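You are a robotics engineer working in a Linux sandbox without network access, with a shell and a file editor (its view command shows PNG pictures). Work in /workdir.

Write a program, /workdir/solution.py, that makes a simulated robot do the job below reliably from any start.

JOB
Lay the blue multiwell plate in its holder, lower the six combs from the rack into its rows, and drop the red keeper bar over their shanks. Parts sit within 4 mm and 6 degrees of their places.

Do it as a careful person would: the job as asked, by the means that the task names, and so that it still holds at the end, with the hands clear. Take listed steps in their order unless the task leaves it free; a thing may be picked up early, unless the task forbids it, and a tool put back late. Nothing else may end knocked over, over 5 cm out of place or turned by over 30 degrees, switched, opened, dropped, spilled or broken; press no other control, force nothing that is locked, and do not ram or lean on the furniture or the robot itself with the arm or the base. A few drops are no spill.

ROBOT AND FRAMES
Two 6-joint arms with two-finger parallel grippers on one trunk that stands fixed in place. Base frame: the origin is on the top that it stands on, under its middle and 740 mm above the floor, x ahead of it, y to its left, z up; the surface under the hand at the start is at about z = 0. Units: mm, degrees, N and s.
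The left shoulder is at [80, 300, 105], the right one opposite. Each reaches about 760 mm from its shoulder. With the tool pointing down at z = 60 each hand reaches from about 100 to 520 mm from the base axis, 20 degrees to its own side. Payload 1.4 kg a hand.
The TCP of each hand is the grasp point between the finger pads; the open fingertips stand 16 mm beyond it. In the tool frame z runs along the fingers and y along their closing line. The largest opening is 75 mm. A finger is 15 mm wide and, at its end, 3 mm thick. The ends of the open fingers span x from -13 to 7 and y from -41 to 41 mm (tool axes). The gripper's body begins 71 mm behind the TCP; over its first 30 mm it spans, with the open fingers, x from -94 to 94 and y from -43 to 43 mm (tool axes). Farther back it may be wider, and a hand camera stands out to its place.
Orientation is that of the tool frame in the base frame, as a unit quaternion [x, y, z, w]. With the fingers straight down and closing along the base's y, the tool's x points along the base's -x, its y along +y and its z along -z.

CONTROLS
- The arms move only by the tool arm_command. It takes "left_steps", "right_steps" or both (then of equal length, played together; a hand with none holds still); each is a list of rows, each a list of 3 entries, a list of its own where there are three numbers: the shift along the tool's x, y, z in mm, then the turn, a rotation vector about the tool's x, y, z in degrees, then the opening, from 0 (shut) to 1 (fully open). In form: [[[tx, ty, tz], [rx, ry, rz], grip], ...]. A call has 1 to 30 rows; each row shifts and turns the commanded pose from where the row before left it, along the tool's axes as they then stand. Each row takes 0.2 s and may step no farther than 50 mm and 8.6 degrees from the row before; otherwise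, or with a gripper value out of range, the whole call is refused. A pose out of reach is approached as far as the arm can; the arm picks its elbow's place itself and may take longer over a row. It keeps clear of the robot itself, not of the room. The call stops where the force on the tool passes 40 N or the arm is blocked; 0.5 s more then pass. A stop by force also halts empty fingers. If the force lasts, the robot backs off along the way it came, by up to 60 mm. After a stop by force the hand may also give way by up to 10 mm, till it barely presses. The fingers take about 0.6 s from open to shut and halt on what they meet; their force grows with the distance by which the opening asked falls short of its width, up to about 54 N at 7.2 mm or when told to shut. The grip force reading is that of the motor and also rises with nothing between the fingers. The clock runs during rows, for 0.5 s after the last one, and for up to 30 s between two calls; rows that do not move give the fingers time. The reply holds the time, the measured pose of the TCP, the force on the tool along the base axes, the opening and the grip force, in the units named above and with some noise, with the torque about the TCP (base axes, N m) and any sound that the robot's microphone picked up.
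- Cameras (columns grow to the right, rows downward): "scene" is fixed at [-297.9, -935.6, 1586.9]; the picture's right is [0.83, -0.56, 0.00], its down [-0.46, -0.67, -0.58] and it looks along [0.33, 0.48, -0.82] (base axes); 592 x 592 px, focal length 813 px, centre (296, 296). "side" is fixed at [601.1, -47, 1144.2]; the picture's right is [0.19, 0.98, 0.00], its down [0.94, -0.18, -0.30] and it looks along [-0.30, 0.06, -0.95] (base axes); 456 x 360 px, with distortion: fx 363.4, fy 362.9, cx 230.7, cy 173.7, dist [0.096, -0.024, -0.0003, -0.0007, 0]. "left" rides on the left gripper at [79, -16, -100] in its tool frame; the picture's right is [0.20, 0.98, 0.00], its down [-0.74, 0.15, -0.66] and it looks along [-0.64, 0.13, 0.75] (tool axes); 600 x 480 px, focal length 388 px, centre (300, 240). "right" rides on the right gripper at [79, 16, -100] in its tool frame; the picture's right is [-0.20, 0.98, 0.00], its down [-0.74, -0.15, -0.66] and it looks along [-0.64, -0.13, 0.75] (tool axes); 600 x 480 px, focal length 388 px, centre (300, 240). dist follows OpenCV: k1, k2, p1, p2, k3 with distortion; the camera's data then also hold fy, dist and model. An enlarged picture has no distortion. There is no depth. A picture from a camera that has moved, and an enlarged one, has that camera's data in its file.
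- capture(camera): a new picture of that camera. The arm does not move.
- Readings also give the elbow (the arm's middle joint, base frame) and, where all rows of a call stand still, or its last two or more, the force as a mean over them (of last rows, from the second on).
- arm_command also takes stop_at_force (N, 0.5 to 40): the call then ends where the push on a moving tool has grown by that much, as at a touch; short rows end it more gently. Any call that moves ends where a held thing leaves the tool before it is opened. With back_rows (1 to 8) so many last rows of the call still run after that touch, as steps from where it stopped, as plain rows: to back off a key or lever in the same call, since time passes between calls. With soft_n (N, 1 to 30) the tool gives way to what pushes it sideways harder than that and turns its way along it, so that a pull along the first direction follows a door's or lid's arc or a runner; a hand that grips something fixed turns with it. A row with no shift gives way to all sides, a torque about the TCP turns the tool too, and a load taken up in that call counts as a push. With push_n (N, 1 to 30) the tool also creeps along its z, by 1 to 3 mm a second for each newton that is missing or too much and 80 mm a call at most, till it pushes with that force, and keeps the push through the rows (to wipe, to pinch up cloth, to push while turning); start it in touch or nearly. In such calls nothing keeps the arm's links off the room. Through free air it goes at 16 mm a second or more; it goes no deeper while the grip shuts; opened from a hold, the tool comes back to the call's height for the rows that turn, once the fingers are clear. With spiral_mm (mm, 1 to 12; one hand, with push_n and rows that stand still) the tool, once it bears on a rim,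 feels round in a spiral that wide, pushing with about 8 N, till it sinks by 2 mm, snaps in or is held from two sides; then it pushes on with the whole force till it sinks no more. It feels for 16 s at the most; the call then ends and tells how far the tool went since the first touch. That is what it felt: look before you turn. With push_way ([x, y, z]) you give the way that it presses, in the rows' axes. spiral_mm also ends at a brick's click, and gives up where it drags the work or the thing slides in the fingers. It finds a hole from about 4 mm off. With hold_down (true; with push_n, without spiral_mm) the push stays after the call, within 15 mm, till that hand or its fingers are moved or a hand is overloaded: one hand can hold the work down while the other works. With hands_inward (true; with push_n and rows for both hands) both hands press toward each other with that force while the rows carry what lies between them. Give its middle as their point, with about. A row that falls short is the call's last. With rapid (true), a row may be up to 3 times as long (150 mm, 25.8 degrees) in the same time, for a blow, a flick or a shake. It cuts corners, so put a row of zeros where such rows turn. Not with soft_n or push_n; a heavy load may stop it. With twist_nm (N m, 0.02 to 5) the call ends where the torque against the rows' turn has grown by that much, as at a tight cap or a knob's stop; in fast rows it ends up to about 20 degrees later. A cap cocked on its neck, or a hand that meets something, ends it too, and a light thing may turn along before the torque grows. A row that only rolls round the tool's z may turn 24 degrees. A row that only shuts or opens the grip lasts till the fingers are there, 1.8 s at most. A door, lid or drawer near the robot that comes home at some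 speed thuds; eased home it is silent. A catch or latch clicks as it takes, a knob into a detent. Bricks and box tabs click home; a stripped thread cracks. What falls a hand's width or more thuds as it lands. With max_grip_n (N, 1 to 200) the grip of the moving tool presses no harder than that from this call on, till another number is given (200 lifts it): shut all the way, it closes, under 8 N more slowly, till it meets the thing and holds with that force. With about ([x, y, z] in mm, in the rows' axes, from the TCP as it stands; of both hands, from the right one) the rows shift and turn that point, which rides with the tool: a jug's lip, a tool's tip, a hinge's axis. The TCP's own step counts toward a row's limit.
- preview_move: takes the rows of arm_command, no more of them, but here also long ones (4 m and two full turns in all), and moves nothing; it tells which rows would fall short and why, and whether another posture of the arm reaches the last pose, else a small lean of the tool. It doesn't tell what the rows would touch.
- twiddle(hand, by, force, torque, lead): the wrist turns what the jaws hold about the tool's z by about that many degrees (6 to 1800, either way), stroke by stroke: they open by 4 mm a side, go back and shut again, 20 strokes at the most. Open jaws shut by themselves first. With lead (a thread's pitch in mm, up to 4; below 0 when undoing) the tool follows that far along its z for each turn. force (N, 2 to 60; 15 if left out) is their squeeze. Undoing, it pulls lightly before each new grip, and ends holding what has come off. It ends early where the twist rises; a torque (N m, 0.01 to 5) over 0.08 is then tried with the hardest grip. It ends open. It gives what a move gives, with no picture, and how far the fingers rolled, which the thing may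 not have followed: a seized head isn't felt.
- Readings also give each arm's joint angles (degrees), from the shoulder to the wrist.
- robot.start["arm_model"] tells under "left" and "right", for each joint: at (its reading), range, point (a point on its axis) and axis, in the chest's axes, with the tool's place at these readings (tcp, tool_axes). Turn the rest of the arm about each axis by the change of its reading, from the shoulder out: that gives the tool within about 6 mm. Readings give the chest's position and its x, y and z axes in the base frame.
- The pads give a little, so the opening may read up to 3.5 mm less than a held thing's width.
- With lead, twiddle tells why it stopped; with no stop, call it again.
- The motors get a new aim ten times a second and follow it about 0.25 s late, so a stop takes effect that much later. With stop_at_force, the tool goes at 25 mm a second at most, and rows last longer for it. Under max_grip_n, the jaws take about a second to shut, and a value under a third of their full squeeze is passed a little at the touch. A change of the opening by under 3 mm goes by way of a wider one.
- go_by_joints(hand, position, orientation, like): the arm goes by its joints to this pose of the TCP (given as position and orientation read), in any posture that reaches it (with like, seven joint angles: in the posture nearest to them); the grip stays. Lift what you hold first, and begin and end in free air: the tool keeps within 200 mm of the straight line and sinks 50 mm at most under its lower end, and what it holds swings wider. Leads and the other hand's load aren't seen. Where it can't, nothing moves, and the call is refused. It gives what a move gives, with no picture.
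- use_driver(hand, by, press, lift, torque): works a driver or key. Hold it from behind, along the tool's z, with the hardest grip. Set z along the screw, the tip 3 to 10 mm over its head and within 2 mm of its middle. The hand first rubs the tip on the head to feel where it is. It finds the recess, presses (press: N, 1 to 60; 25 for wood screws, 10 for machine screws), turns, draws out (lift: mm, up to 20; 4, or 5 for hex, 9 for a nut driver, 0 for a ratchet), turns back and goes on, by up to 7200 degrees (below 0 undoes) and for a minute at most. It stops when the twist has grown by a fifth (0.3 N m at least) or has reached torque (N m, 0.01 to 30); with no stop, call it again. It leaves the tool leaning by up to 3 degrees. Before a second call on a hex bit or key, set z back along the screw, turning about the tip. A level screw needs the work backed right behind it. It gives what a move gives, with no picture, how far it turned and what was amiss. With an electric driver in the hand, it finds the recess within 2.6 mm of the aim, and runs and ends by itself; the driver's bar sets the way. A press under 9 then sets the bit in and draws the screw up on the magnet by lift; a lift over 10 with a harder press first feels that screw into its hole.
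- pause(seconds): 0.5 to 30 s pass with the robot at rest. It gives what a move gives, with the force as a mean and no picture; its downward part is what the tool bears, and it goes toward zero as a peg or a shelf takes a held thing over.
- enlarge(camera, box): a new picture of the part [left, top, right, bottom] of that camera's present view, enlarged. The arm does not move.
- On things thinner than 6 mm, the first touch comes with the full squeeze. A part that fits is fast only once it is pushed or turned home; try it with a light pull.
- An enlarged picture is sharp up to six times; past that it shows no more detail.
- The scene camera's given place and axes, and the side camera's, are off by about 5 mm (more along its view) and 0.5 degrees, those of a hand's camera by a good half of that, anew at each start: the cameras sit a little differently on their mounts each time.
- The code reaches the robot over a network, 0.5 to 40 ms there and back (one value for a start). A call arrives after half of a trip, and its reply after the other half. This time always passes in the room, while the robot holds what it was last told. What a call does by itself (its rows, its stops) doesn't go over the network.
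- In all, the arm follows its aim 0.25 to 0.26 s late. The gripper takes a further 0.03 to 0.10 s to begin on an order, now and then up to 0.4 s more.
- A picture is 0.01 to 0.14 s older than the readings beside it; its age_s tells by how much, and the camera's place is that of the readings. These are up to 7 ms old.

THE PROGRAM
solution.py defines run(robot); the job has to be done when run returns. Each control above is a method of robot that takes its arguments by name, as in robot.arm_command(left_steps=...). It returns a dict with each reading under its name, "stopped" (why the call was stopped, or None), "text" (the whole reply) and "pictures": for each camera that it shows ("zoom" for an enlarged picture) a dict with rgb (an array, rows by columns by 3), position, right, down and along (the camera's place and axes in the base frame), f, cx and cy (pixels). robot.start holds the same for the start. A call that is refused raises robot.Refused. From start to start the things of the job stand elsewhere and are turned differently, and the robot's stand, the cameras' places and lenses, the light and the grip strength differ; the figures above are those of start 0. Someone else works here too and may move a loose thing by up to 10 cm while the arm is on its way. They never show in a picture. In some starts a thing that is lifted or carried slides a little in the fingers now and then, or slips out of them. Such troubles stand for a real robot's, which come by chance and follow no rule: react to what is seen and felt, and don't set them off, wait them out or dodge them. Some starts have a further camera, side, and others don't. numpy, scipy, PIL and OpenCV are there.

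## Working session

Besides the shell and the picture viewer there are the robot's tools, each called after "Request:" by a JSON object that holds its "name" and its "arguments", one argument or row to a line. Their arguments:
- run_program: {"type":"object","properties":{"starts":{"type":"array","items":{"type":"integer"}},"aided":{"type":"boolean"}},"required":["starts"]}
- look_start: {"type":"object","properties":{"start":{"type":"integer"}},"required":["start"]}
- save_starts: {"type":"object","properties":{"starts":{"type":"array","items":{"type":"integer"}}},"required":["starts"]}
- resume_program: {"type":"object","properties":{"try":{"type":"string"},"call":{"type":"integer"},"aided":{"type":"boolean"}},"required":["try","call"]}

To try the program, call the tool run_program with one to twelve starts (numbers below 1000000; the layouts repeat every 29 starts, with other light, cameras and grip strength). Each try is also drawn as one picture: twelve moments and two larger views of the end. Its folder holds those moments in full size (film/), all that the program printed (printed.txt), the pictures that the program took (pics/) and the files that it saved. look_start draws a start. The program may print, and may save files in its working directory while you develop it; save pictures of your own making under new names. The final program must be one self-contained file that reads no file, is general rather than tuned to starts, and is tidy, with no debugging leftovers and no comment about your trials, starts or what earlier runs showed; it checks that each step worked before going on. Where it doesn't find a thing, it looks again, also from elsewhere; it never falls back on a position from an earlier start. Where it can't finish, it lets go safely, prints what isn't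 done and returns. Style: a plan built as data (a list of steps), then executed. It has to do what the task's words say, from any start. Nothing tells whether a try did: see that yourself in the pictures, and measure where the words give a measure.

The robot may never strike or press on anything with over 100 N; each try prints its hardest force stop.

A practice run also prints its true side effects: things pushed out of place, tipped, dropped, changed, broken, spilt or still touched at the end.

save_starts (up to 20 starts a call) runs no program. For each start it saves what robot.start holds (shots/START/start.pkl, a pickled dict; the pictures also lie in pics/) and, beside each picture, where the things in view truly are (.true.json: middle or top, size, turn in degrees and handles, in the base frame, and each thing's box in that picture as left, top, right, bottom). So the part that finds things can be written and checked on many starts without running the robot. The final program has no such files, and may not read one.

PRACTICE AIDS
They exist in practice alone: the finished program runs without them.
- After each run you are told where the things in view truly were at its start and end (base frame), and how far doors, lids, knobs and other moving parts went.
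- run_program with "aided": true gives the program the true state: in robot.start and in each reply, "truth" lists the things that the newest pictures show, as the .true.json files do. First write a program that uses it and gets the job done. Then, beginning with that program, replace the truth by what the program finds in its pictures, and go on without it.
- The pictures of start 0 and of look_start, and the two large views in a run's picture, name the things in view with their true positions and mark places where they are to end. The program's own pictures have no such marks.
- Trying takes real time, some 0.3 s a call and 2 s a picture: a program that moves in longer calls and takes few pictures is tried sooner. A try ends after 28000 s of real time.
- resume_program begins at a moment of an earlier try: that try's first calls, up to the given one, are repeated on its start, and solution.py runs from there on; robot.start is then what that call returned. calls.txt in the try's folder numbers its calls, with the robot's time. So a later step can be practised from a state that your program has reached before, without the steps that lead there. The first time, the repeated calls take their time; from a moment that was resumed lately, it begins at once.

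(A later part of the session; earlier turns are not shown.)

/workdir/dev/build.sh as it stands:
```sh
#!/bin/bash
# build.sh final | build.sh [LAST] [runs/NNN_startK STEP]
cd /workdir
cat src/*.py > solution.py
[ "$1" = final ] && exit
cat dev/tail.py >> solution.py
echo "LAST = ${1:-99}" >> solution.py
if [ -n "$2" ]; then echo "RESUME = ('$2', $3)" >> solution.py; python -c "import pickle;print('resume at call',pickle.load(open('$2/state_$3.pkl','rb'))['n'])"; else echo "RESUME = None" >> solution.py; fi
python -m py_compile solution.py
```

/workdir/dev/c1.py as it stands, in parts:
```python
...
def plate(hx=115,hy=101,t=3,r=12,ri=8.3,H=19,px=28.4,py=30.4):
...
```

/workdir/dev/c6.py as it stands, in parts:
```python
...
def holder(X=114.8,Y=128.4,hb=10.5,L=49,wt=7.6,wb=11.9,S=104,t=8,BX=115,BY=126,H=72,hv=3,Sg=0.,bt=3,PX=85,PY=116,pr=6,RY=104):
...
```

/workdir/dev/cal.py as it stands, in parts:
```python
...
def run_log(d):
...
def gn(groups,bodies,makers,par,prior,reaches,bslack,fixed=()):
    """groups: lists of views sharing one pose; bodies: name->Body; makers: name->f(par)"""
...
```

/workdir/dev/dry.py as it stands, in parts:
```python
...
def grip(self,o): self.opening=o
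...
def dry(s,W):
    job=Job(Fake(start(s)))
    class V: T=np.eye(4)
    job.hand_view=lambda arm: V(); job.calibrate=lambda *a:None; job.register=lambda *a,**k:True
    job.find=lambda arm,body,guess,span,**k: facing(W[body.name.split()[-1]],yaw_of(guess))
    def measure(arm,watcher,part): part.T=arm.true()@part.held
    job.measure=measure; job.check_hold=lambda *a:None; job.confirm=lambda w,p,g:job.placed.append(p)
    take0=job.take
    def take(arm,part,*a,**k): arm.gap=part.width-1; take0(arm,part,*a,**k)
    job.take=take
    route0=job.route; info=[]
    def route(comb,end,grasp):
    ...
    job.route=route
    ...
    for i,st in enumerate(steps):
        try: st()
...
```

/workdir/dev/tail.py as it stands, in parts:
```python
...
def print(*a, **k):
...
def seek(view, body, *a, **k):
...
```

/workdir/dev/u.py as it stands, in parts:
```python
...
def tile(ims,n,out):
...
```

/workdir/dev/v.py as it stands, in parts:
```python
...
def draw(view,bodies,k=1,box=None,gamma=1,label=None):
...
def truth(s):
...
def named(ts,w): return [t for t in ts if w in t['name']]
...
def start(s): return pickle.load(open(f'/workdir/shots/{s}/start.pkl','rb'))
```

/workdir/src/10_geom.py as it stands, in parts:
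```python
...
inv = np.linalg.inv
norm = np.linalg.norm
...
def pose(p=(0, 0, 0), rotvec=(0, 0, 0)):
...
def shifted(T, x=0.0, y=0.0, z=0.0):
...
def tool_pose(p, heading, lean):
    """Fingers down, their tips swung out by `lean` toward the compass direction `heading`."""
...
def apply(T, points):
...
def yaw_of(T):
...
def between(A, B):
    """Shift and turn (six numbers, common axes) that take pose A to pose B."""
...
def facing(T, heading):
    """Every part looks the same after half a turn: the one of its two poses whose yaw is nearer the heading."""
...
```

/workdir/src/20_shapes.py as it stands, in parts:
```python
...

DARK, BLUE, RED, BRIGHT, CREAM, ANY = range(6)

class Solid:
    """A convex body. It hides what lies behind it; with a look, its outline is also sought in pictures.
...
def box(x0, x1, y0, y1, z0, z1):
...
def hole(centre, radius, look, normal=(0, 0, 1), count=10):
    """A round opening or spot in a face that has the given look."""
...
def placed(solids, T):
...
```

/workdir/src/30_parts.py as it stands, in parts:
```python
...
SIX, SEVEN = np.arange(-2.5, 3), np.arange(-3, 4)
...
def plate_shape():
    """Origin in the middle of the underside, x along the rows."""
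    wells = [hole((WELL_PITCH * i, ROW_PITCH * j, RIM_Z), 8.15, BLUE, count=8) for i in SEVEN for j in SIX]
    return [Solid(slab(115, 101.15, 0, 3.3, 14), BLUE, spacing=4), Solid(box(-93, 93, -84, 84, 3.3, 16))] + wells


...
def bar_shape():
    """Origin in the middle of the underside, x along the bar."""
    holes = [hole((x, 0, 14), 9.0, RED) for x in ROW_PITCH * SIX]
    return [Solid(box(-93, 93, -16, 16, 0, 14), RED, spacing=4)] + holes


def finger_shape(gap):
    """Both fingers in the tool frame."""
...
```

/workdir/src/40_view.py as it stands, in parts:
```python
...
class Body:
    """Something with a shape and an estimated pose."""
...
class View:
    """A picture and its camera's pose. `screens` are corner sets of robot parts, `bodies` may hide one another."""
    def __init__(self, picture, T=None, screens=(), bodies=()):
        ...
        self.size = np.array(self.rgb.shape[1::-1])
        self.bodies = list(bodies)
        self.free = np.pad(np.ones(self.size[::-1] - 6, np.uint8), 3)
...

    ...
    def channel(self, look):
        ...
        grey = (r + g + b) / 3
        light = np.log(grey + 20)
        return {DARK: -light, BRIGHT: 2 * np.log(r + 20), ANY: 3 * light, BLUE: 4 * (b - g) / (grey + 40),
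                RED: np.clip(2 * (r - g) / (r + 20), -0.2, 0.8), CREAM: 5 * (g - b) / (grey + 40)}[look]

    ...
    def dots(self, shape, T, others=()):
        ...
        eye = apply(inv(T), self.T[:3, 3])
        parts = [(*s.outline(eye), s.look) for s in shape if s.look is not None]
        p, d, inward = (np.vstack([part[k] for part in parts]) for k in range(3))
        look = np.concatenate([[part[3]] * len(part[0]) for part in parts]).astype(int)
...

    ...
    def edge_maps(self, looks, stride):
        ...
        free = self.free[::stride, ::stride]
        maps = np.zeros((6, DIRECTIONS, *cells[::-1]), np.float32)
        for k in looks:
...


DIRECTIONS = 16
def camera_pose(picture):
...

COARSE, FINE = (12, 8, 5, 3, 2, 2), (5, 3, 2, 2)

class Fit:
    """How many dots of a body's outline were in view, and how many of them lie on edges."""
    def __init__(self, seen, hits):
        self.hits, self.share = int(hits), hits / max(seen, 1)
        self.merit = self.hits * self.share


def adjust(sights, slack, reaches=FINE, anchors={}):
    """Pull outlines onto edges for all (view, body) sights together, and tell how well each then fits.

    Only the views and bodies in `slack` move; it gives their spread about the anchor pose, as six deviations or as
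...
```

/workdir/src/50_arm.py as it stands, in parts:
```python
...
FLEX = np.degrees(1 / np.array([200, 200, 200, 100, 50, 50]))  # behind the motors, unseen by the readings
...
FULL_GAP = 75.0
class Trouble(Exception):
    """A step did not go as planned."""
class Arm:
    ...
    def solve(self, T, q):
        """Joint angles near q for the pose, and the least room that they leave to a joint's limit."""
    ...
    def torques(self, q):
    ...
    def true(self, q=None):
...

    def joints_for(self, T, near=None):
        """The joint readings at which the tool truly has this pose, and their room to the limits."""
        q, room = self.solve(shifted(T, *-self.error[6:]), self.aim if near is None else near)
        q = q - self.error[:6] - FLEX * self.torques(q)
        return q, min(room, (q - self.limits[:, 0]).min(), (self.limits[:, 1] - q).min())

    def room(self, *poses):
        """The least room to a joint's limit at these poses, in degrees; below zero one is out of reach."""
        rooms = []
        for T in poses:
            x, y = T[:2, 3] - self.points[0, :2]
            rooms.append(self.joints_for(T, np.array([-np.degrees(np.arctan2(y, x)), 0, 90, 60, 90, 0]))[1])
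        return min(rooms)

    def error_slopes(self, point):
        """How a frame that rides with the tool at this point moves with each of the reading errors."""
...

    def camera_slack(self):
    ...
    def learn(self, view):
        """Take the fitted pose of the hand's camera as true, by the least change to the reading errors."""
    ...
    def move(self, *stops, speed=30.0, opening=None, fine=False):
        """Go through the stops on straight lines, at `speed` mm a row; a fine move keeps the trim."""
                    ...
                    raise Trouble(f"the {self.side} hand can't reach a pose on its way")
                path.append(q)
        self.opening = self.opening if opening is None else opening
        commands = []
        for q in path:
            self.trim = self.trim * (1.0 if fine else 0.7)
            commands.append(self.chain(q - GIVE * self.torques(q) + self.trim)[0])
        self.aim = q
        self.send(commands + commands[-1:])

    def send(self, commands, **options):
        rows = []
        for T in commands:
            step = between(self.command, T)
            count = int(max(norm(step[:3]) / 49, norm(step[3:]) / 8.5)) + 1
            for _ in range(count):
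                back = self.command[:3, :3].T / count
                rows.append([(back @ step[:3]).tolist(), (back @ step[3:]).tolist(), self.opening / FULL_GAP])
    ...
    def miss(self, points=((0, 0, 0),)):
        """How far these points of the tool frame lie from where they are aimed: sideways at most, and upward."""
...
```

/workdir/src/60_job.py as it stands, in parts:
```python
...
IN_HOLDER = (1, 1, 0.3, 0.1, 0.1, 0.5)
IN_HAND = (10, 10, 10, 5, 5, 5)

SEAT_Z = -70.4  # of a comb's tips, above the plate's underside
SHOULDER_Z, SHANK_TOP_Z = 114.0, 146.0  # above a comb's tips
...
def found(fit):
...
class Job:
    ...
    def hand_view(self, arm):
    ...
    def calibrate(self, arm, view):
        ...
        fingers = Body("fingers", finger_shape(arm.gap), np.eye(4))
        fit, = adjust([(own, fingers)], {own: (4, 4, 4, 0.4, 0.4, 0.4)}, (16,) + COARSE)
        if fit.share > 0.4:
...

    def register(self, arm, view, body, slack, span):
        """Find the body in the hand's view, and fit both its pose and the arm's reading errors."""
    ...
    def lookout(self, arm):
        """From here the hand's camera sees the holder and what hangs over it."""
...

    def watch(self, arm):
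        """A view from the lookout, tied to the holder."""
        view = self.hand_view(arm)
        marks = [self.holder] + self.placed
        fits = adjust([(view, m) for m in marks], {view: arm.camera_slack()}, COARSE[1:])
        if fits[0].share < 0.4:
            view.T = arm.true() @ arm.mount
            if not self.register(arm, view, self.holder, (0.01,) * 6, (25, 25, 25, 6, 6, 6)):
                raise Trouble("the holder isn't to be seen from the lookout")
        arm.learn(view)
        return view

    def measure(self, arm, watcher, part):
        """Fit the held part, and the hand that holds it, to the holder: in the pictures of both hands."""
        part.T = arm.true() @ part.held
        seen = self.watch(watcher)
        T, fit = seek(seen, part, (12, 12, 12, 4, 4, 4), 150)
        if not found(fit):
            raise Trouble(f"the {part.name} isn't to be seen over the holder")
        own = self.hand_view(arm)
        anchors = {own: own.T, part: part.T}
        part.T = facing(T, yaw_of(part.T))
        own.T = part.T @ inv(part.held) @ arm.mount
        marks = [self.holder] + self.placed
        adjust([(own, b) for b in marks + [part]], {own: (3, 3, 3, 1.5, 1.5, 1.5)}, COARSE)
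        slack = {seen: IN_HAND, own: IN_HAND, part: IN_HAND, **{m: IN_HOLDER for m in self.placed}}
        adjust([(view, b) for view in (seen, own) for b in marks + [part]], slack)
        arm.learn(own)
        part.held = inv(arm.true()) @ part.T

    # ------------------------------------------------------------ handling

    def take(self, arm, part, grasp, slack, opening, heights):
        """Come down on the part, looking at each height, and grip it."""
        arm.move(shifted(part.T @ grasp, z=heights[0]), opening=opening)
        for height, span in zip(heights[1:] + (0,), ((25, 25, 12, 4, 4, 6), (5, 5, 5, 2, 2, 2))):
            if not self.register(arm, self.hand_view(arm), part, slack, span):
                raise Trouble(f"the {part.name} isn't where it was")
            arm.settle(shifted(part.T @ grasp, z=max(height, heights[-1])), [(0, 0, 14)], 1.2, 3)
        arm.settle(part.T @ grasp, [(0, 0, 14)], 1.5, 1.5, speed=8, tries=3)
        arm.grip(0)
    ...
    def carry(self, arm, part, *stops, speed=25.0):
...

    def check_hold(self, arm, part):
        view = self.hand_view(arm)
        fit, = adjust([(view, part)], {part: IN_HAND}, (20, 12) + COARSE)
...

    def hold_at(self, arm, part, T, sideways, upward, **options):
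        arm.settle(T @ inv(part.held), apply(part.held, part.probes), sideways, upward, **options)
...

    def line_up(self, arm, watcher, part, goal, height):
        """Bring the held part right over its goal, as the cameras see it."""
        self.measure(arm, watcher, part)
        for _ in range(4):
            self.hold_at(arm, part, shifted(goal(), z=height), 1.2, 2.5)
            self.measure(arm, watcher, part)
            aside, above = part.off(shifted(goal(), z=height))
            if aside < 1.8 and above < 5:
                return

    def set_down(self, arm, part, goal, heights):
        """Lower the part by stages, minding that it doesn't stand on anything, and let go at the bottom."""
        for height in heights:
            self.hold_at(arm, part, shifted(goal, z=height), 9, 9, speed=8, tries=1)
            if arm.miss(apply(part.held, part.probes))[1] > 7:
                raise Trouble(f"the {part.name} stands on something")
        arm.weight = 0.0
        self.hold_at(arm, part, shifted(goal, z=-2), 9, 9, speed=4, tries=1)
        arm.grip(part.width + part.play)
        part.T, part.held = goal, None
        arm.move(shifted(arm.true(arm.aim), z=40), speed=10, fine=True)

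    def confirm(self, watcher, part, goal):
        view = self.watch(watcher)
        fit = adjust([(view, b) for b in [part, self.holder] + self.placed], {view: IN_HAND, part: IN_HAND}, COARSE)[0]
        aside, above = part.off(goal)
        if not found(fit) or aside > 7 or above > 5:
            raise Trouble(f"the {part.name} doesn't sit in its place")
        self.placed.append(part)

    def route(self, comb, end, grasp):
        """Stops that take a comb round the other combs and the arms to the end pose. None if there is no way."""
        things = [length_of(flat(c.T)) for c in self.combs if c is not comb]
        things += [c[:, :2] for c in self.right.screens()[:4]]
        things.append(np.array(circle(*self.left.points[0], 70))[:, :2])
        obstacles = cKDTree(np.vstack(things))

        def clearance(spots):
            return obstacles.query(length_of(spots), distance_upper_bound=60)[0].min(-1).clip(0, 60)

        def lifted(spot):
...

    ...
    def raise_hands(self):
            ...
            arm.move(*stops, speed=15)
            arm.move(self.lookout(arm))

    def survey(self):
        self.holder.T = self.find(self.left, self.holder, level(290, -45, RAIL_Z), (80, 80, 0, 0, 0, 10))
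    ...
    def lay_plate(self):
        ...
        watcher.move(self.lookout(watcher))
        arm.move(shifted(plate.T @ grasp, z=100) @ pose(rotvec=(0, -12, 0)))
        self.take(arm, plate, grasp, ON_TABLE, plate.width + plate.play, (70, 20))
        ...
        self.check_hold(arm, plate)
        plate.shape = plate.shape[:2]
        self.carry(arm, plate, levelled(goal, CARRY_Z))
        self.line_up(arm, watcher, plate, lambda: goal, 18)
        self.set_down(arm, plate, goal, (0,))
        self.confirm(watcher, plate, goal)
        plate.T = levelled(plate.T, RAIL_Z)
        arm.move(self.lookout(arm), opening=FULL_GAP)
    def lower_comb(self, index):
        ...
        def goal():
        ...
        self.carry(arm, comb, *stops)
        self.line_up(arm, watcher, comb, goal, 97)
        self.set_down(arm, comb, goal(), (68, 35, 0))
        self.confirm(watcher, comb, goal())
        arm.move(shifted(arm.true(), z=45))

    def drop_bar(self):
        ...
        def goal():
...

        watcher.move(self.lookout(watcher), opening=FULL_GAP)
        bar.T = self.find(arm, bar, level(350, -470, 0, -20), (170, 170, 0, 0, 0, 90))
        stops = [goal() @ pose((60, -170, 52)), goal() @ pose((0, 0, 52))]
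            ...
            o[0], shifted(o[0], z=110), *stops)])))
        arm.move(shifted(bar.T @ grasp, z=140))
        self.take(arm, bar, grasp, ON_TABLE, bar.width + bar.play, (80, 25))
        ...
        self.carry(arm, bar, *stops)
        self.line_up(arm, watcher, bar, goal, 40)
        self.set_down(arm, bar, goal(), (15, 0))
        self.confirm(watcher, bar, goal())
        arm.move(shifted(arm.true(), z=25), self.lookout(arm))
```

View /workdir/v/a.png

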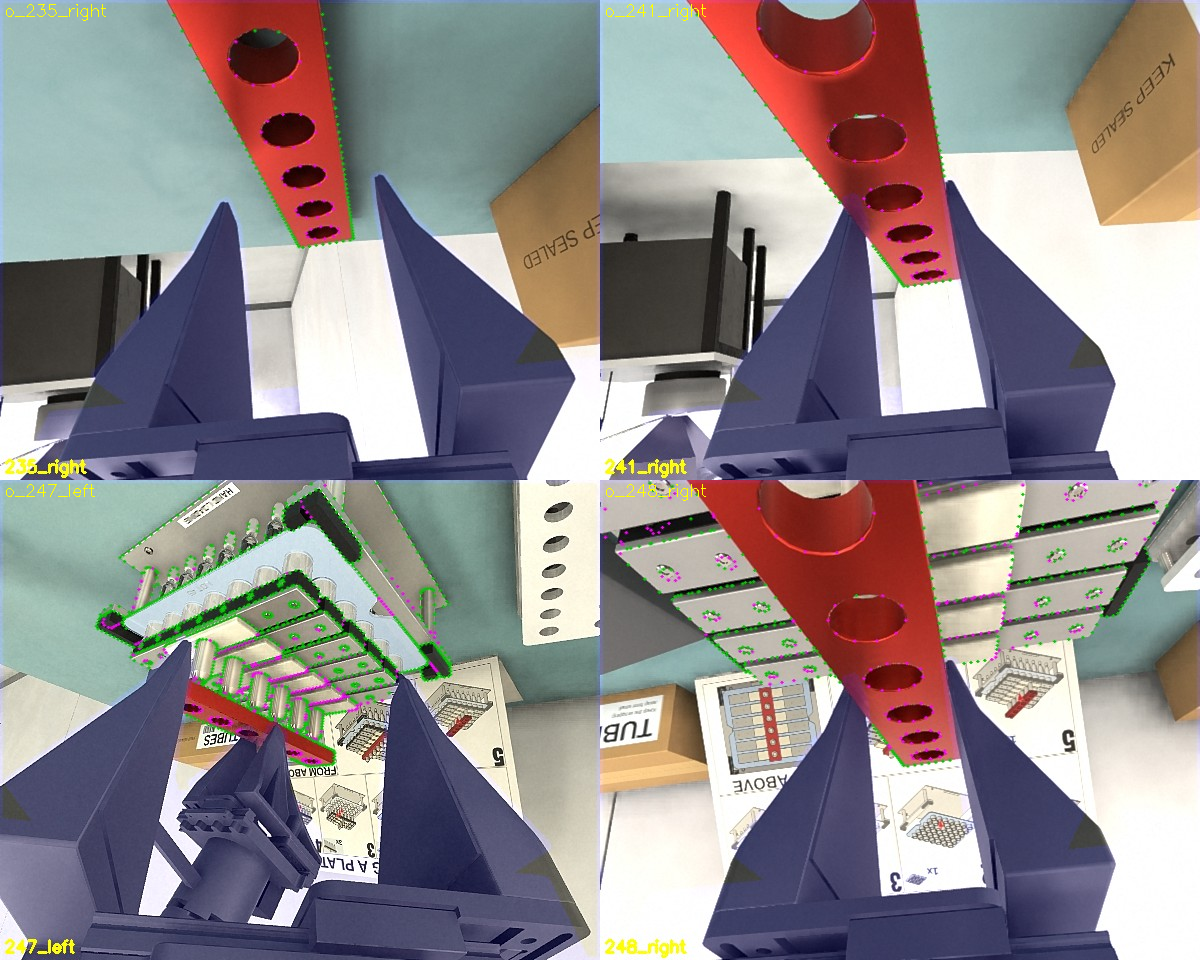

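```bash
cd /workdir; awk '/step 2/,/step 3/' runs/010_start1/debug.txt | cut -c1-170 | grep -v ' t=\|error'; cd dev; cat > t2.py <<'E'
from cal import *
log={l['n']:l for l in run_log('/workdir/runs/011_start1') if 'pic' in l}
print(sorted(log)[-3:], named(truth(1),'keeper'))
class R: pass
r=R(); r.start=start(1); job=Job(r)
def mk_bar(P):
    g=lambda k:P['k'+k]
    return [Solid(box(-g('hx'),g('hx'),-g('hy'),g('hy'),0,g('h')),RED,spacing=4)]+[hole((x,0,g('h')),g('r'),ANY,count=16) for x in g('p')*SIX]
P=dict(khx=93,khy=16,kh=14,kr=9,kp=30.25)
off=log[263-0]['n'] if 263 in log else 0
B=Body('keeper',mk_bar(P),np.eye(4))
groups=[]
for n in sorted(log):
    l=log[n]
    if l['args']['camera']!='right' or n<232 or n>249: continue
    arm=job.right; tool=camera_pose(l['pic'])@inv(arm.given_mount)
    gap=52 if n<239 else 31
    h={233:80,235:27}.get(n,0)
    Tg=shifted(tool_pose((-5,0,18),0,28),z=h)
    v=View(l['pic'],Tg@arm.given_mount,[apply(Tg,s.corners) for s in finger_shape(gap-2)],[B])
    T,f=seek(v,B,(25,25,12,4,4,6)); v.T=inv(T)@v.T; print(n,f.hits,f.share); groups.append([v])
gn(groups,{'keeper':B},{'keeper':mk_bar},P,1.,(8,6,5,4,3,3,2,2),{'keeper':(.01,)*6},fixed=('khy',))
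tile([draw(g[0],[B]) for g in groups[:4:3]],2,'/workdir/v/a.png')
E
python t2.py
```

```text
===== step 2 lay the plate in its holder (after call 10)
   seek plate in 011_zoom: 413/0.76 [413.1 -292.5 36.2 | 0.4 -0.2 -77.8] off [83.1 37.5  1.2 -0.2 -0.4 12.2] 0.6s
   seek plate in 015_right: 244/0.81 [409.9 -294.0 30.1 | 0.0 -0.6 -77.4] off [-3.7 -1.8 -4.9 -0.6 -0.2  0.4] 0.4s
   fit 015_right: plate 242/0.80 | cam [-6.4  0.4 -0.3  0.  -0.1  0.3]
      plate [407.5 -291.2 34.9 | 0.0 -0.0 -77.4] truth off [ 2.5 -7.2  0.4] yaw -0.4 tilt 0
   seek plate in 017_right: 204/0.79 [408.0 -291.4 34.7 | -0.0 0.0 -77.5] off [ 0.5 -0.2 -0.3  0.   0.  -0.1] 0.3s
   fit 017_right: plate 204/0.79 | cam [ 0.6 -0.2 -0.   0.  -0.  -0.1]
      plate [408.1 -291.5 34.9 | 0.0 -0.0 -77.5] truth off [ 3.1 -7.5  0.4] yaw -0.5 tilt 0
   fit 023_right: plate 147/0.62 | cam 
      plate [408.9 -290.3 111.8 | 0.4 -0.2 -77.4] truth off [ 1.8 -6.3 -0.7] yaw -0.4 tilt 1
   fit 025_left: holder 221/0.87 | cam [-0.6 -0.1 -0.2 -0.1 -0.  -0.1]
   seek plate in 025_left: 106/0.95 [322.4 -23.6 111.4 | 1.0 0.7 -90.6] off [ 4.9  1.3 -1.3 -0.1 -0.5 -0.2] 0.2s
   fit 026_right: holder 0/0.00, plate 29/0.83 | cam [ 0.2  0.1 -0.3  0.  -0.  -0.1]
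   fit 025_left: holder 223/0.86, plate 106/0.95 | cam [-0. -0. -0. -0. -0.  0.]
   fit 026_right: holder 0/0.00, plate 31/0.89 | cam [ 1.1  0.6 -0.  -0.2  0.   0.1]
   fit 029_left: holder 201/0.85 | cam [-0.   0.1 -0.1 -0.  -0.  -0. ]
   seek plate in 029_left: 108/0.94 [318.2 -25.9 94.5 | 0.1 0.2 -90.5] off [ 0.3  0.  -0.   0.1  0.2  0.1] 0.2s
   fit 030_right: holder 10/0.91, plate 28/0.82 | cam [ 0.1 -0.2 -0.5 -0.  -0.1 -0. ]
   fit 029_left: holder 203/0.86, plate 108/0.94 | cam [-0.  0. -0. -0. -0.  0.]
   fit 030_right: holder 10/0.83, plate 30/0.88 | cam [ 0.9  0.6  0.1 -0.1  0.   0. ]
   fit 035_left: holder 217/0.87 | cam [ 0.   0.  -0.1 -0.  -0.   0. ]
   fit 035_left: plate 91/0.94, holder 214/0.87 | cam [ 0. -0. -0. -0. -0.  0.]
      plate [317.1 -26.3 76.9 | -0.0 -0.0 -90.5] truth off [ 9.1 -3.3  0.4] yaw -0.5 tilt 0
===== step 3 lower comb 1 into its row (after call 36)
[257, 261, 262] [{'name': 'keeper bar', 'centre': [449.0, -497.0, 7.0], 'size': [32.0, 186.0, 14.0], 'yaw': -165.0, 'tilt': 0, 'foot_top_z': [0.0, 14.0], 'box': [0, 146, 165, 264]}]
233 128 0.9696969696969697
235 144 0.8674698795180723
241 133 0.910958904109589
244 137 0.9448275862068966
248 131 0.8972602739726028
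8 {'keeper': np.float64(0.88)}
6 {'keeper': np.float64(0.94)}
5 {'keeper': np.float64(0.94)}
4 {'keeper': np.float64(0.93)}
3 {'keeper': np.float64(0.93)}
3 {'keeper': np.float64(0.93)}
2 {'keeper': np.float64(0.94)}
2 {'keeper': np.float64(0.94)}
khx=92.93(0.77) kh=13.98(0.99) kr=8.65(0.07) kp=30.33(0.18)
keeper [ 0. -0. -0.] [0. 0. 0.] -0.0
```

```bash
cd /workdir; python - <<'E'
def rep(a,b):
    global s
    assert s.count(a)==1,(a,s.count(a)); s=s.replace(a,b)
def cut(a,b,new):
    global s
    i=s.index(a); j=s.index(b,i); s=s[:i]+new+s[j:]
p='src/20_shapes.py'; s=open(p).read()
rep("DARK, BLUE, RED, BRIGHT, CREAM, ANY = range(6)","DARK, BLUE, WELL, RED, BRIGHT, CREAM, ANY = range(7)")
open(p,'w').write(s)
p='src/30_parts.py'; s=open(p).read()
rep("8.15, BLUE","8.15, WELL"); rep("hole((x, 0, 14), 9.0, RED)","hole((x, 0, 14), 8.7, ANY, count=14)")
open(p,'w').write(s)
p='src/40_view.py'; s=open(p).read()
rep("self.bodies = list(bodies)","self.bodies, self.unclear = list(bodies), None")
rep("""        light = np.log(grey + 20)
        return {DARK: -light, BRIGHT: 2 * np.log(r + 20), ANY: 3 * light, BLUE: 4 * (b - g) / (grey + 40),
""","""        light, blue = np.log(grey + 20), 4 * (b - g) / (grey + 40)
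        return {DARK: -light, BRIGHT: 2 * np.log(r + 20), ANY: 3 * light, BLUE: blue, WELL: blue,
""")
rep("for s in shape if s.look is not None]\n        p, d","for s in shape if s.look not in (None, self.unclear)]\n        p, d")
rep("np.zeros((6, DIRECTIONS","np.zeros((ANY + 1, DIRECTIONS")
open(p,'w').write(s)
p='src/50_arm.py'; s=open(p).read()
cut("    def joints_for(","    def error_slopes(",'''    def joints_for(self, T, near=None):
        """The joint readings at which the tool truly has this pose, and their room to the limits."""
        if near is None:
            x, y = T[:2, 3] - self.points[0, :2]
            near = np.array([-np.degrees(np.arctan2(y, x)), 0, 90, 60, 90, 0])
        q, room = self.solve(shifted(T, *-self.error[6:]), near)
        q = q - self.error[:6] - FLEX * self.torques(q)
        return q, min(room, (q - self.limits[:, 0]).min(), (self.limits[:, 1] - q).min())

    def room(self, *poses):
        """The least room to a joint's limit at these poses, in degrees; below zero one is out of reach."""
        return min(self.joints_for(T)[1] for T in poses)

''')
rep('''                path.append(q)
        self.opening = self.opening if opening is None else opening
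        commands = []
''','''                path.append(q)
        self.follow(path, opening, fine)

    def swing(self, T, opening=None):
        """Go to the pose through free air, all joints turning evenly."""
        q, room = self.joints_for(T)
        if room < -2:
            raise Trouble(f"the {self.side} hand can't reach its pose")
        step = between(self.true(self.aim), T)
        count = int(max(norm(step[:3]) / 30, norm(step[3:]) / 7, np.abs(q - self.aim).max() / 6)) + 1
        self.follow(np.linspace(self.aim, q, count + 1)[1:], opening)

    def follow(self, path, opening=None, fine=False):
        self.opening = self.opening if opening is None else opening
        commands = []
''')
open(p,'w').write(s)
p='src/60_job.py'; s=open(p).read()
cut("    def watch(","    # ------------------------------------------------------------ handling",'''    def watch(self, arm):
        """A view from the lookout, tied to the holder."""
        view = self.hand_view(arm)
        view.unclear = WELL
        fit, = adjust([(view, self.holder)], {view: arm.camera_slack()}, COARSE)
        if fit.share < 0.5:
            view.T = arm.true() @ arm.mount
            if not self.register(arm, view, self.holder, (0.01,) * 6, (25, 25, 25, 6, 6, 6)):
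                raise Trouble("the holder isn't to be seen from the lookout")
        arm.learn(view)
        return view

    def check_hold(self, arm, part):
        """See how the part sits in the fingers now."""
        part.T = arm.true() @ part.held
        view = self.hand_view(arm)
        fit, = adjust([(view, part)], {part: IN_HAND}, (20, 12) + COARSE)
        if fit.share < 0.55:
            T, other = seek(view, Body(part.name, part.shape, arm.true() @ part.held), (10, 10, 15, 12, 12, 12))
            if other.merit > fit.merit:
                part.T, fit = facing(T, yaw_of(part.T)), other
        if not found(fit):
            raise Trouble(f"the {part.name} isn't to be seen in the hand")
        part.held = inv(arm.true()) @ part.T
        return view

    def measure(self, arm, watcher, part):
        """Fit the held part, and the hand that holds it, to the holder: in the pictures of both hands."""
        own, seen = self.check_hold(arm, part), self.watch(watcher)
        anchors = {own: own.T, part: part.T}
        T, fit = seek(seen, part, (12, 12, 12, 4, 4, 4), 150)
        if not found(fit):
            raise Trouble(f"the {part.name} isn't to be seen over the holder")
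        part.T = facing(T, yaw_of(part.T))
        adjust([(seen, part)], {part: (2, 2, 2, 0.7, 0.7, 0.7)}, FINE, anchors)
        own.T = part.T @ inv(part.held) @ arm.mount
        sights = [(view, b) for view in (seen, own) for b in [self.holder, part] + self.placed]
        slack = {seen: (3, 3, 3, 1, 1, 1), own: (3, 3, 3, 1, 1, 1), part: IN_HAND}
        adjust(sights, slack, COARSE[:3], anchors)
        adjust(sights, {**slack, **{b: IN_HOLDER for b in self.placed}}, FINE[1:], anchors)
        arm.learn(own)
        part.held = inv(arm.true()) @ part.T

    def sits(self, watcher, part, goal):
        """Whether the part is seen to sit at its goal."""
        part.T = goal
        view = self.watch(watcher)
        sights = [(view, b) for b in [part, self.holder] + self.placed if b is part or b not in (part,)]
        fit = adjust(sights, {view: (3, 3, 3, 1, 1, 1), part: (2, 2, 2, 1, 1, 1)}, COARSE)[0]
        return found(fit) and max(part.off(goal)) < 4

'''.replace(" if b is part or b not in (part,)",""))
cut("    def check_hold(self, arm, part):\n        view","    def hold_at(","")
cut("    def line_up(","    def route(",'''    def line_up(self, arm, watcher, part, goal, height):
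        """Bring the held part right over its goal, as the cameras see it."""
        self.measure(arm, watcher, part)
        for tolerance in (1.6, 1.8, 2.2, 3.0):
            self.hold_at(arm, part, shifted(goal(), z=height), 1.2, 2.5)
            self.measure(arm, watcher, part)
            aside, above = part.off(shifted(goal(), z=height))
            if aside < tolerance and above < 5:
                return
        raise Trouble(f"the {part.name} won't line up with its place")

    def lower(self, arm, part, goal, heights):
        """Lower the part by stages; False if it comes to stand on something."""
        for height in heights:
            self.hold_at(arm, part, shifted(goal, z=height), 9, 9, speed=8, tries=1)
            if arm.miss(apply(part.held, part.probes))[1] > 7:
                return False
        arm.weight = 0.0
        self.hold_at(arm, part, shifted(goal, z=-1), 9, 9, speed=4, tries=1)
        return True

    def put(self, arm, watcher, part, goal, heights):
        """Line the part up at the first height and lower it through the others; let go once it sits."""
        for _ in range(3):
            self.line_up(arm, watcher, part, goal, heights[0])
            if self.lower(arm, part, goal(), heights[1:]) and self.sits(watcher, part, goal()):
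                break
            self.carry(arm, part, shifted(goal(), z=heights[0] + 5), speed=10)
        else:
            raise Trouble(f"the {part.name} won't go down into its place")
        self.let_go(arm, part)
        if not self.sits(watcher, part, goal()):
            raise Trouble(f"the {part.name} doesn't sit in its place")
        self.placed.append(part)

    def let_go(self, arm, part):
        arm.weight, part.held = 0.0, None
        arm.grip(part.width + part.play)
        arm.move(shifted(arm.true(arm.aim), z=40), speed=10, fine=True)

''')
rep("""            arm.move(self.lookout(arm))

    def survey""","""            arm.move(self.lookout(arm))

    def survey""")
rep("""        arm.move(shifted(plate.T @ grasp, z=100) @ pose(rotvec=(0, -12, 0)))""","""        arm.swing(shifted(plate.T @ grasp, z=100) @ pose(rotvec=(0, -12, 0)))""")
rep("""        plate.shape = plate.shape[:2]
""","")
rep("""        self.line_up(arm, watcher, plate, lambda: goal, 18)
        self.set_down(arm, plate, goal, (0,))
        self.confirm(watcher, plate, goal)
""","""        self.put(arm, watcher, plate, lambda: goal, (18, 0))
""")
rep("""        self.line_up(arm, watcher, comb, goal, 97)
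        self.set_down(arm, comb, goal(), (68, 35, 0))
        self.confirm(watcher, comb, goal())
""","""        self.put(arm, watcher, comb, goal, (97, 68, 35, 0))
""")
rep("""        self.line_up(arm, watcher, bar, goal, 40)
        self.set_down(arm, bar, goal(), (15, 0))
        self.confirm(watcher, bar, goal())
""","""        self.put(arm, watcher, bar, goal, (40, 15, 0))
""")
rep("arm.move(shifted(bar.T @ grasp, z=140))","arm.swing(shifted(bar.T @ grasp, z=140))")
rep("watcher.move(self.lookout(watcher), opening=FULL_GAP)\n        bar.T","watcher.swing(self.lookout(watcher), FULL_GAP)\n        bar.T")
open(p,'w').write(s)
p='dev/dry.py'; s=open(p).read()
rep("job.confirm=lambda w,p,g:job.placed.append(p)","job.sits=lambda w,p,g:setattr(p,'T',g) or True")
open(p,'w').write(s)
E
cd dev; OMP_NUM_THREADS=1 OPENBLAS_NUM_THREADS=1 python dry.py | cut -c1-100 | grep -v ' ok '; cd ..; dev/build.sh 99 runs/011_start1 9
```

```text
resume at call 228
```

```bash
cd /workdir; wc -l runs/011_start1/calls.txt; sed -n '227,229p' runs/011_start1/calls.txt | cut -c1-150
```

```text
263 runs/011_start1/calls.txt
227 302.5 s capture
228 304.5 s arm_command
229 306.5 s arm_command
```

Request:
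{"name": "resume_program", "arguments": {
  "try": "runs/011_start1",
  "call": 228,
  "aided": true
}}

```text
start 1: the program ran to its end; ended at 351 s after 37 calls; force stops 0; side effects: none; picture: runs/012_start1/film.png
truly, at the start (base frame, mm): blue multiwell plate middle [405.0, -284.0, 44.0], turned -77.0 degrees; slim pipette comb middle [365.0, 203.0, 81.0], turned -9.0 degrees; slim pipette comb middle [371.0, 244.0, 81.0], turned -9.0 degrees; slim pipette comb middle [377.0, 283.0, 81.0], turned -9.0 degrees; slim pipette comb middle [384.0, 327.0, 81.0], turned -9.0 degrees; slim pipette comb middle [390.0, 369.0, 81.0], turned -9.0 degrees; slim pipette comb middle [396.0, 411.0, 81.0], turned -9.0 degrees; keeper bar middle [449.0, -497.0, 7.0], turned -165.0 degrees; rest block middle [405.0, -284.0, 17.0], turned -77.0 degrees; six-row rack middle [380.0, 305.0, 23.0], turned -9.0 degrees; tube case middle [638.0, -447.0, 43.0], turned -89.0 degrees; leaflet middle [630.0, -83.0, 142.0], turned -89.0 degrees; plate case middle [638.0, 403.0, 43.0], turned -91.0 degrees
truly, at the end (base frame, mm): blue multiwell plate middle [308.0, -23.0, 86.0], turned -90.0 degrees; slim pipette comb middle [385.0, -24.0, 79.0], turned -90.0 degrees; slim pipette comb middle [354.0, -24.0, 79.0], turned -90.0 degrees; slim pipette comb middle [324.0, -23.0, 79.0], turned -90.0 degrees; slim pipette comb middle [294.0, -23.0, 79.0], turned -90.0 degrees; slim pipette comb middle [263.0, -24.0, 79.0], turned -90.0 degrees; slim pipette comb middle [233.0, -24.0, 79.0], turned -90.0 degrees; keeper bar middle [309.0, -24.0, 127.0], turned -90.0 degrees; rest block middle [405.0, -284.0, 17.0], turned -77.0 degrees; six-row rack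 middle [380.0, 305.0, 23.0], turned -9.0 degrees
```

```bash
cd /workdir; awk '/step 9/,0' runs/012_start1/debug.txt | cut -c1-200 | grep -v '      comb\|      plate' | tail -n +18
```

```text
239 t=320.4 r at [ 449.3 -498.5   17.7] miss [ 0.7 -0.1 -0.2 -0.4 -0.  -0.1] gap 31.6 F [-0.7, 0.5, 0.3]  
240 t=322.6 r at [ 450.  -497.8  111.7] miss [ 0.7  0.7 -6.1  0.4  0.8  0.1] gap 31.6 F [-0.4, 0.0, -2.0]  
   fit 241_right: keeper bar 131/0.94 | cam 
      keeper bar [451.1 -502.2 93.8 | -0.1 0.6 -75.0] truth off [ 0.1 -4.3 -1.2] yaw -0.0 tilt 1
242 t=327.7 r at [312.5 -29.7 186.8] miss [-2.6 -2.5 -2.7 -0.2  0.4  0.2] gap 31.6 F [0.5, -2.3, -3.4]  
   fit 243_right: keeper bar 133/0.94 | cam 
      keeper bar [316.7 -30.3 168.9 | -0.4 0.4 -0.3] truth off [ 5.7 -2.3 -0.1] yaw -0.3 tilt 2
   fit 244_left: holder 192/0.83 | cam [-0.8 -1.2 -1.1  0.3  0.8  0.3]
      left error [ 0.7  0.1 -0.1 -3.   0.4 -2.  -1.  -4.7]
   seek keeper bar in 244_left: 107/0.95 [318.1 -29.6 170.1 | -1.2 -0.7 -1.3] off [ 1.4  0.7  1.2 -0.8 -1.1 -1. ] 0.3s
   fit 244_left: keeper bar 104/0.93 | cam 
      keeper bar [317.7 -29.7 170.0 | -0.6 -0.7 -0.8] truth off [ 6.6 -1.6  1. ] yaw -0.8 tilt 2
   fit 244_left: holder 165/0.71, keeper bar 105/0.93, plate 82/0.90, comb 1 66/0.51, comb 2 80/0.50, comb 3 91/0.56, comb 4 97/0.57, comb 5 96/0.66, comb 6 284/0.89 | cam [ 0.1  0.9 -1.3 -0.1 -0.1 -0
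   fit 243_right: holder 13/0.32, keeper bar 137/0.96, plate 0/0.00, comb 1 29/0.31, comb 2 38/0.38, comb 3 27/0.27, comb 4 4/0.07, comb 5 0/0.00, comb 6 0/0.00 | cam [ 0.5  0.9 -0.5  0.1 -0.2  0.1]
      keeper bar [318.2 -28.6 170.0 | -0.7 -0.9 -0.8] truth off [ 7.1 -0.5  1. ] yaw -0.8 tilt 2
   fit 244_left: holder 189/0.83, keeper bar 102/0.91, plate 85/0.91, comb 1 74/0.57, comb 2 92/0.57, comb 3 106/0.65, comb 4 123/0.72, comb 5 109/0.75, comb 6 300/0.94 | cam [-0.1 -0.7  0.8  0.1  0.1
   fit 243_right: holder 12/0.31, keeper bar 134/0.96, plate 0/0.00, comb 1 34/0.36, comb 2 41/0.39, comb 3 41/0.40, comb 4 12/0.21, comb 5 1/0.10, comb 6 0/0.00 | cam [ 0.3 -1.7  0.3  0.2  0.1  0.3]
      keeper bar [318.7 -29.4 169.9 | -0.6 -0.8 -0.5] truth off [ 7.6 -1.4  0.8] yaw -0.5 tilt 2
      right error [-0.1 -0.2  0.6 -1.1  2.1 -0.3  2.3  2.1]
245 t=330.1 r at [312.8 -29.4 176.4] miss [-2.3 -1.4 -1.1 -0.8  0.4  0. ] gap 31.6 F [1.3, 4.0, 0.9]  
246 t=331.1 r at [314.8 -28.1 176.4] miss [-0.3 -0.2 -1.2 -0.2  0.3 -0.1] gap 31.6 F [0.4, 1.2, -1.6]  
   fit 247_right: keeper bar 132/0.93 | cam 
      keeper bar [318.8 -28.3 158.8 | 0.1 0.4 -0.4] truth off [ 8.9 -2.3  0.8] yaw -0.4 tilt 1
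   fit 248_left: holder 192/0.84 | cam [ 0. -0. -0.  0.  0. -0.]
      left error [ 0.7  0.1 -0.1 -3.   0.4 -2.  -1.  -4.7]
   seek keeper bar in 248_left: 121/1.00 [318.9 -29.5 158.1 | -1.6 0.4 -0.9] off [ 0.1 -1.2 -0.7 -1.7 -0.  -0.4] 0.3s
   fit 248_left: keeper bar 119/0.98 | cam 
      keeper bar [318.4 -28.6 158.3 | -0.1 0.3 -0.6] truth off [ 8.4 -2.6  0.3] yaw -0.6 tilt 1
   fit 248_left: holder 179/0.78, keeper bar 107/0.91, plate 85/0.91, comb 1 48/0.51, comb 2 69/0.56, comb 3 76/0.60, comb 4 100/0.68, comb 5 87/0.65, comb 6 286/0.91 | cam [ 0.2 -0.  -0.4 -0.  -0.  -
   fit 247_right: holder 32/0.89, keeper bar 129/0.93, plate 0/0.00, comb 1 34/0.35, comb 2 55/0.51, comb 3 48/0.46, comb 4 44/0.49, comb 5 1/0.05, comb 6 0/0.00 | cam [ 1.2 -2.2 -1.1 -0.6  0.2 -0.1]
      keeper bar [319.7 -31.7 156.9 | -1.1 0.3 -0.6] truth off [ 9.7 -5.6 -1.1] yaw -0.6 tilt 1
   fit 248_left: holder 192/0.84, keeper bar 107/0.91, plate 84/0.90, comb 1 51/0.66, comb 2 79/0.63, comb 3 84/0.67, comb 4 107/0.73, comb 5 97/0.73, comb 6 286/0.91 | cam [-0.2 -0.1  0.2  0.  -0.   
   fit 247_right: holder 32/0.89, keeper bar 125/0.90, plate 0/0.00, comb 1 45/0.47, comb 2 69/0.64, comb 3 63/0.59, comb 4 45/0.51, comb 5 2/0.10, comb 6 0/0.00 | cam [-0.4  0.6  0.2 -0.   0.  -0.2]
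      keeper bar [319.4 -31.5 157.1 | -0.9 0.4 -0.8] truth off [ 9.5 -5.4 -0.9] yaw -0.8 tilt 1
      right error [-0.2 -0.1  0.7 -0.6  2.6 -0.1  2.2  2.4]
249 t=333.5 r at [314.  -29.3 175.5] miss [-0.7 -1.3 -2.2 -0.7  0.5 -0.2] gap 31.6 F [-0.5, 0.1, -1.5]  
250 t=334.4 r at [315.  -26.5 177.2] miss [ 0.3  1.6 -0.4  0.4 -0.1  0.2] gap 31.6 F [0.9, 0.8, -1.1]  
251 t=335.4 r at [315.  -28.2 178.2] miss [ 0.3 -0.1  0.6  0.3  0.1  0. ] gap 31.6 F [1.0, 1.8, 0.1]  
   fit 252_right: keeper bar 134/0.94 | cam 
      keeper bar [319.2 -28.0 160.5 | 0.3 0.2 -0.2] truth off [ 9.2 -5.1 -0.5] yaw -1.2 tilt 0
   fit 253_left: holder 194/0.84 | cam [ 0.1 -0.1 -0.   0.   0.  -0. ]
      left error [ 0.7  0.1 -0.1 -3.   0.3 -2.  -0.9 -4.7]
   seek keeper bar in 253_left: 124/0.98 [323.6 -30.5 159.3 | -0.5 -0.3 0.7] off [ 4.4 -2.4 -1.2 -0.8 -0.4  0.9] 0.4s
   fit 253_left: keeper bar 120/0.96 | cam 
      keeper bar [319.8 -27.2 160.7 | 0.3 0.1 -0.1] truth off [ 9.9 -4.2 -0.3] yaw -1.1 tilt 0
   fit 253_left: holder 181/0.79, keeper bar 121/0.98, plate 86/0.92, comb 1 50/0.57, comb 2 75/0.56, comb 3 74/0.54, comb 4 101/0.64, comb 5 103/0.73, comb 6 280/0.88 | cam [-0.3 -0.  -0.3 -0.  -0.1 
   fit 252_right: holder 35/0.97, keeper bar 132/0.96, plate 0/0.00, comb 1 53/0.55, comb 2 70/0.65, comb 3 80/0.75, comb 4 57/0.79, comb 5 4/0.31, comb 6 0/0.00 | cam [ 0.2 -1.5 -1.1 -0.4 -0.3  0.5]
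      keeper bar [320.4 -27.9 160.4 | 0.3 -0.2 0.4] truth off [10.4 -5.  -0.6] yaw -0.6 tilt 0
   fit 253_left: holder 193/0.84, keeper bar 123/0.98, plate 86/0.92, comb 1 52/0.65, comb 2 83/0.62, comb 3 84/0.62, comb 4 113/0.72, comb 5 103/0.75, comb 6 288/0.91 | cam [ 0.1 -0.   0.2  0.   0.  
   fit 252_right: holder 36/1.00, keeper bar 132/0.93, plate 0/0.00, comb 1 58/0.60, comb 2 80/0.75, comb 3 87/0.81, comb 4 59/0.79, comb 5 7/0.64, comb 6 0/0.00 | cam [ 0.3  0.1  0.2 -0.   0.1 -0. ]
      keeper bar [320.8 -28.0 160.4 | -0.1 -0.1 0.4] truth off [10.7 -5.  -0.6] yaw -0.6 tilt 0
      right error [-0.1 -0.   0.7 -0.7  2.9 -0.8  2.9  2.7]
254 t=338.1 r at [316.1 -27.2 178. ] miss [1.  1.  0.5 0.1 0.  0.4] gap 31.6 F [0.5, 0.7, -0.8]  
255 t=339.0 r at [315.2 -27.7 177.9] miss [ 0.1  0.5  0.4  0.1 -0.1  0.2] gap 31.6 F [0.8, 1.8, -1.2]  
   fit 256_right: keeper bar 132/0.93 | cam 
      keeper bar [319.4 -28.0 160.2 | 0.0 -0.0 0.0] truth off [ 9.4 -4.  -0.8] yaw 0.0 tilt 0
   fit 257_left: holder 187/0.81 | cam [-0.  0.  0. -0.  0. -0.]
      left error [ 0.7  0.1 -0.1 -3.   0.3 -2.  -0.9 -4.7]
   seek keeper bar in 257_left: 120/0.99 [317.6 -25.7 161.5 | 0.3 0.3 -0.8] off [-1.7  2.3  1.2  0.3  0.3 -0.8] 0.3s
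   fit 257_left: keeper bar 119/0.98 | cam 
      keeper bar [319.7 -27.9 160.5 | 0.1 0.0 -0.0] truth off [ 9.7 -3.9 -0.5] yaw -0.0 tilt 0
   fit 257_left: holder 176/0.76, keeper bar 117/0.98, plate 85/0.91, comb 1 46/0.55, comb 2 76/0.57, comb 3 74/0.54, comb 4 98/0.62, comb 5 94/0.67, comb 6 280/0.88 | cam [-0.2 -0.1 -0.1  0.  -0.   0
   fit 256_right: holder 35/1.00, keeper bar 132/0.96, plate 0/0.00, comb 1 55/0.57, comb 2 71/0.66, comb 3 75/0.70, comb 4 59/0.76, comb 5 11/0.85, comb 6 0/0.00 | cam [ 0.2 -0.7 -0.3 -0.  -0.   0.1]
      keeper bar [320.0 -28.4 160.3 | 0.4 -0.1 0.1] truth off [10.  -4.4 -0.7] yaw 0.1 tilt 0
   fit 257_left: holder 187/0.81, keeper bar 119/0.98, plate 85/0.91, comb 1 53/0.65, comb 2 83/0.62, comb 3 84/0.63, comb 4 111/0.71, comb 5 101/0.73, comb 6 291/0.92 | cam [ 0.1 -0.1  0.   0.   0.  
   fit 256_right: holder 34/0.97, keeper bar 135/0.95, plate 0/0.00, comb 1 57/0.59, comb 2 76/0.71, comb 3 84/0.78, comb 4 58/0.75, comb 5 11/0.85, comb 6 0/0.00 | cam [ 0.1  0.1  0.  -0.   0.  -0. ]
      keeper bar [320.1 -28.4 160.3 | 0.1 -0.1 0.0] truth off [10.1 -4.4 -0.7] yaw 0.0 tilt 0
      right error [-0.2 -0.   0.7 -0.7  2.9 -0.9  3.2  2.6]
258 t=342.1 r at [314.6 -27.6 155.2] miss [-0.6  0.6  2.7  0.2  0.   0. ] gap 31.6 F [0.6, 0.6, -0.9]  
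259 t=343.3 r at [313.9 -27.5 137.6] miss [-1.3  0.7  0.1  0.1  0.  -0.1] gap 31.6 F [0.3, 1.3, -1.0]  
260 t=344.2 r at [315.  -27.8 138.1] miss [-0.2  0.3  1.6  0.4 -0.3 -0.2] gap 31.6 F [1.1, 2.4, 0.6]  
   fit 261_left: holder 189/0.82 | cam [-0.1  0.  -0.1 -0.  -0.   0. ]
      left error [ 0.7  0.1 -0.  -3.   0.4 -2.  -1.  -4.6]
   fit 261_left: keeper bar 87/0.91, holder 189/0.82, plate 84/0.90, comb 1 41/0.64, comb 2 64/0.66, comb 3 73/0.71, comb 4 85/0.79, comb 5 88/0.77, comb 6 265/0.91 | cam [-0.1 -0.1 -0.1  0.  -0.   0.
      keeper bar [319.5 -27.9 119.4 | -0.1 -0.1 -0.6] truth off [10.4 -3.9 -0.6] yaw -0.6 tilt 0
262 t=346.3 r at [315.2 -28.  138. ] miss [-0.   0.1  1.5  0.4 -0.3 -0.2] gap 51.5 F [0.6, 1.8, 0.9]  
263 t=348.0 r at [315.6 -26.8 178.7] miss [ 0.5  1.4  2.2  1.1 -0.7 -0.2] gap 51.5 F [-0.4, -0.4, -0.6]  
   fit 264_left: holder 193/0.84 | cam [ 0.  -0.1  0.  -0.  -0.   0. ]
      left error [ 0.7  0.1 -0.1 -3.   0.4 -2.  -1.  -4.7]
   fit 264_left: keeper bar 105/0.88, holder 193/0.84, plate 83/0.89, comb 1 53/0.65, comb 2 79/0.66, comb 3 96/0.71, comb 4 100/0.73, comb 5 84/0.73, comb 6 269/0.89 | cam [-0.2 -0.1 -0.1  0.  -0.   
      keeper bar [319.4 -28.0 119.2 | -0.1 -0.0 -0.6] truth off [10.4 -4.  -0.8] yaw -0.6 tilt 0
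265 t=351.1 r at [ 176.4 -182.8  227.5] miss [-0.4  2.   1.5  0.2 -0.3 -0.4] gap 51.5 F [0.4, 0.3, 1.1]  
```

```bash
cd /workdir; python - <<'E'
def rep(a,b):
    global s
    assert s.count(a)==1,(a,s.count(a)); s=s.replace(a,b)
def cut(a,b,new):
    global s
    i=s.index(a); j=s.index(b,i); s=s[:i]+new+s[j:]
p='src/40_view.py'; s=open(p).read()
rep("""        self.hits, self.share = int(hits), hits / max(seen, 1)
""","""        self.seen, self.hits, self.share = seen, int(hits), hits / max(seen, 1)
""")
rep("""

def adjust(""","""

def pooled(fits):
    return Fit(sum(f.seen for f in fits), sum(f.hits for f in fits))


def adjust(""")
open(p,'w').write(s)
p='src/60_job.py'; s=open(p).read()
cut("        own.T = part.T @ inv(part.held) @ arm.mount\n","        arm.learn(own)",'''        own.T = part.T @ inv(part.held) @ arm.mount
        marks = [self.holder] + self.placed
        if found(pooled(adjust([(own, b) for b in marks], {own: (3, 3, 3, 1, 1, 1)}, WIDE))):
            part.T = own.T @ inv(arm.mount) @ part.held
        own.T = part.T @ inv(part.held) @ arm.mount
        slack = {seen: NEAR, own: NEAR, part: IN_HAND, **{b: IN_HOLDER for b in self.placed}}
        adjust([(view, b) for view in (seen, own) for b in marks + [part]], slack, FINE, anchors)
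''')
rep("{own: (3, 3, 3, 1, 1, 1)}, WIDE","{own: NEAR}, WIDE")
rep("{view: (3, 3, 3, 1, 1, 1), part: (2, 2, 2, 1, 1, 1)}","{view: NEAR, part: NEAR}")
rep("(20, 12) + COARSE","WIDE")
rep("IN_HAND = (10, 10, 10, 5, 5, 5)\n","IN_HAND = (10, 10, 10, 5, 5, 5)\nNEAR = (3, 3, 3, 1, 1, 1)\n")
rep("(16,) + COARSE","WIDE")
open(p,'w').write(s)
p='src/40_view.py'; s=open(p).read()
rep("COARSE, FINE = (12, 8, 5, 3, 2, 2), (5, 3, 2, 2)","WIDE, COARSE, FINE = (18, 12, 12, 8, 5, 3, 2, 2), (12, 8, 5, 3, 2, 2), (5, 3, 2, 2)")
open(p,'w').write(s)
E
dev/build.sh
```

```text
(no output)
```

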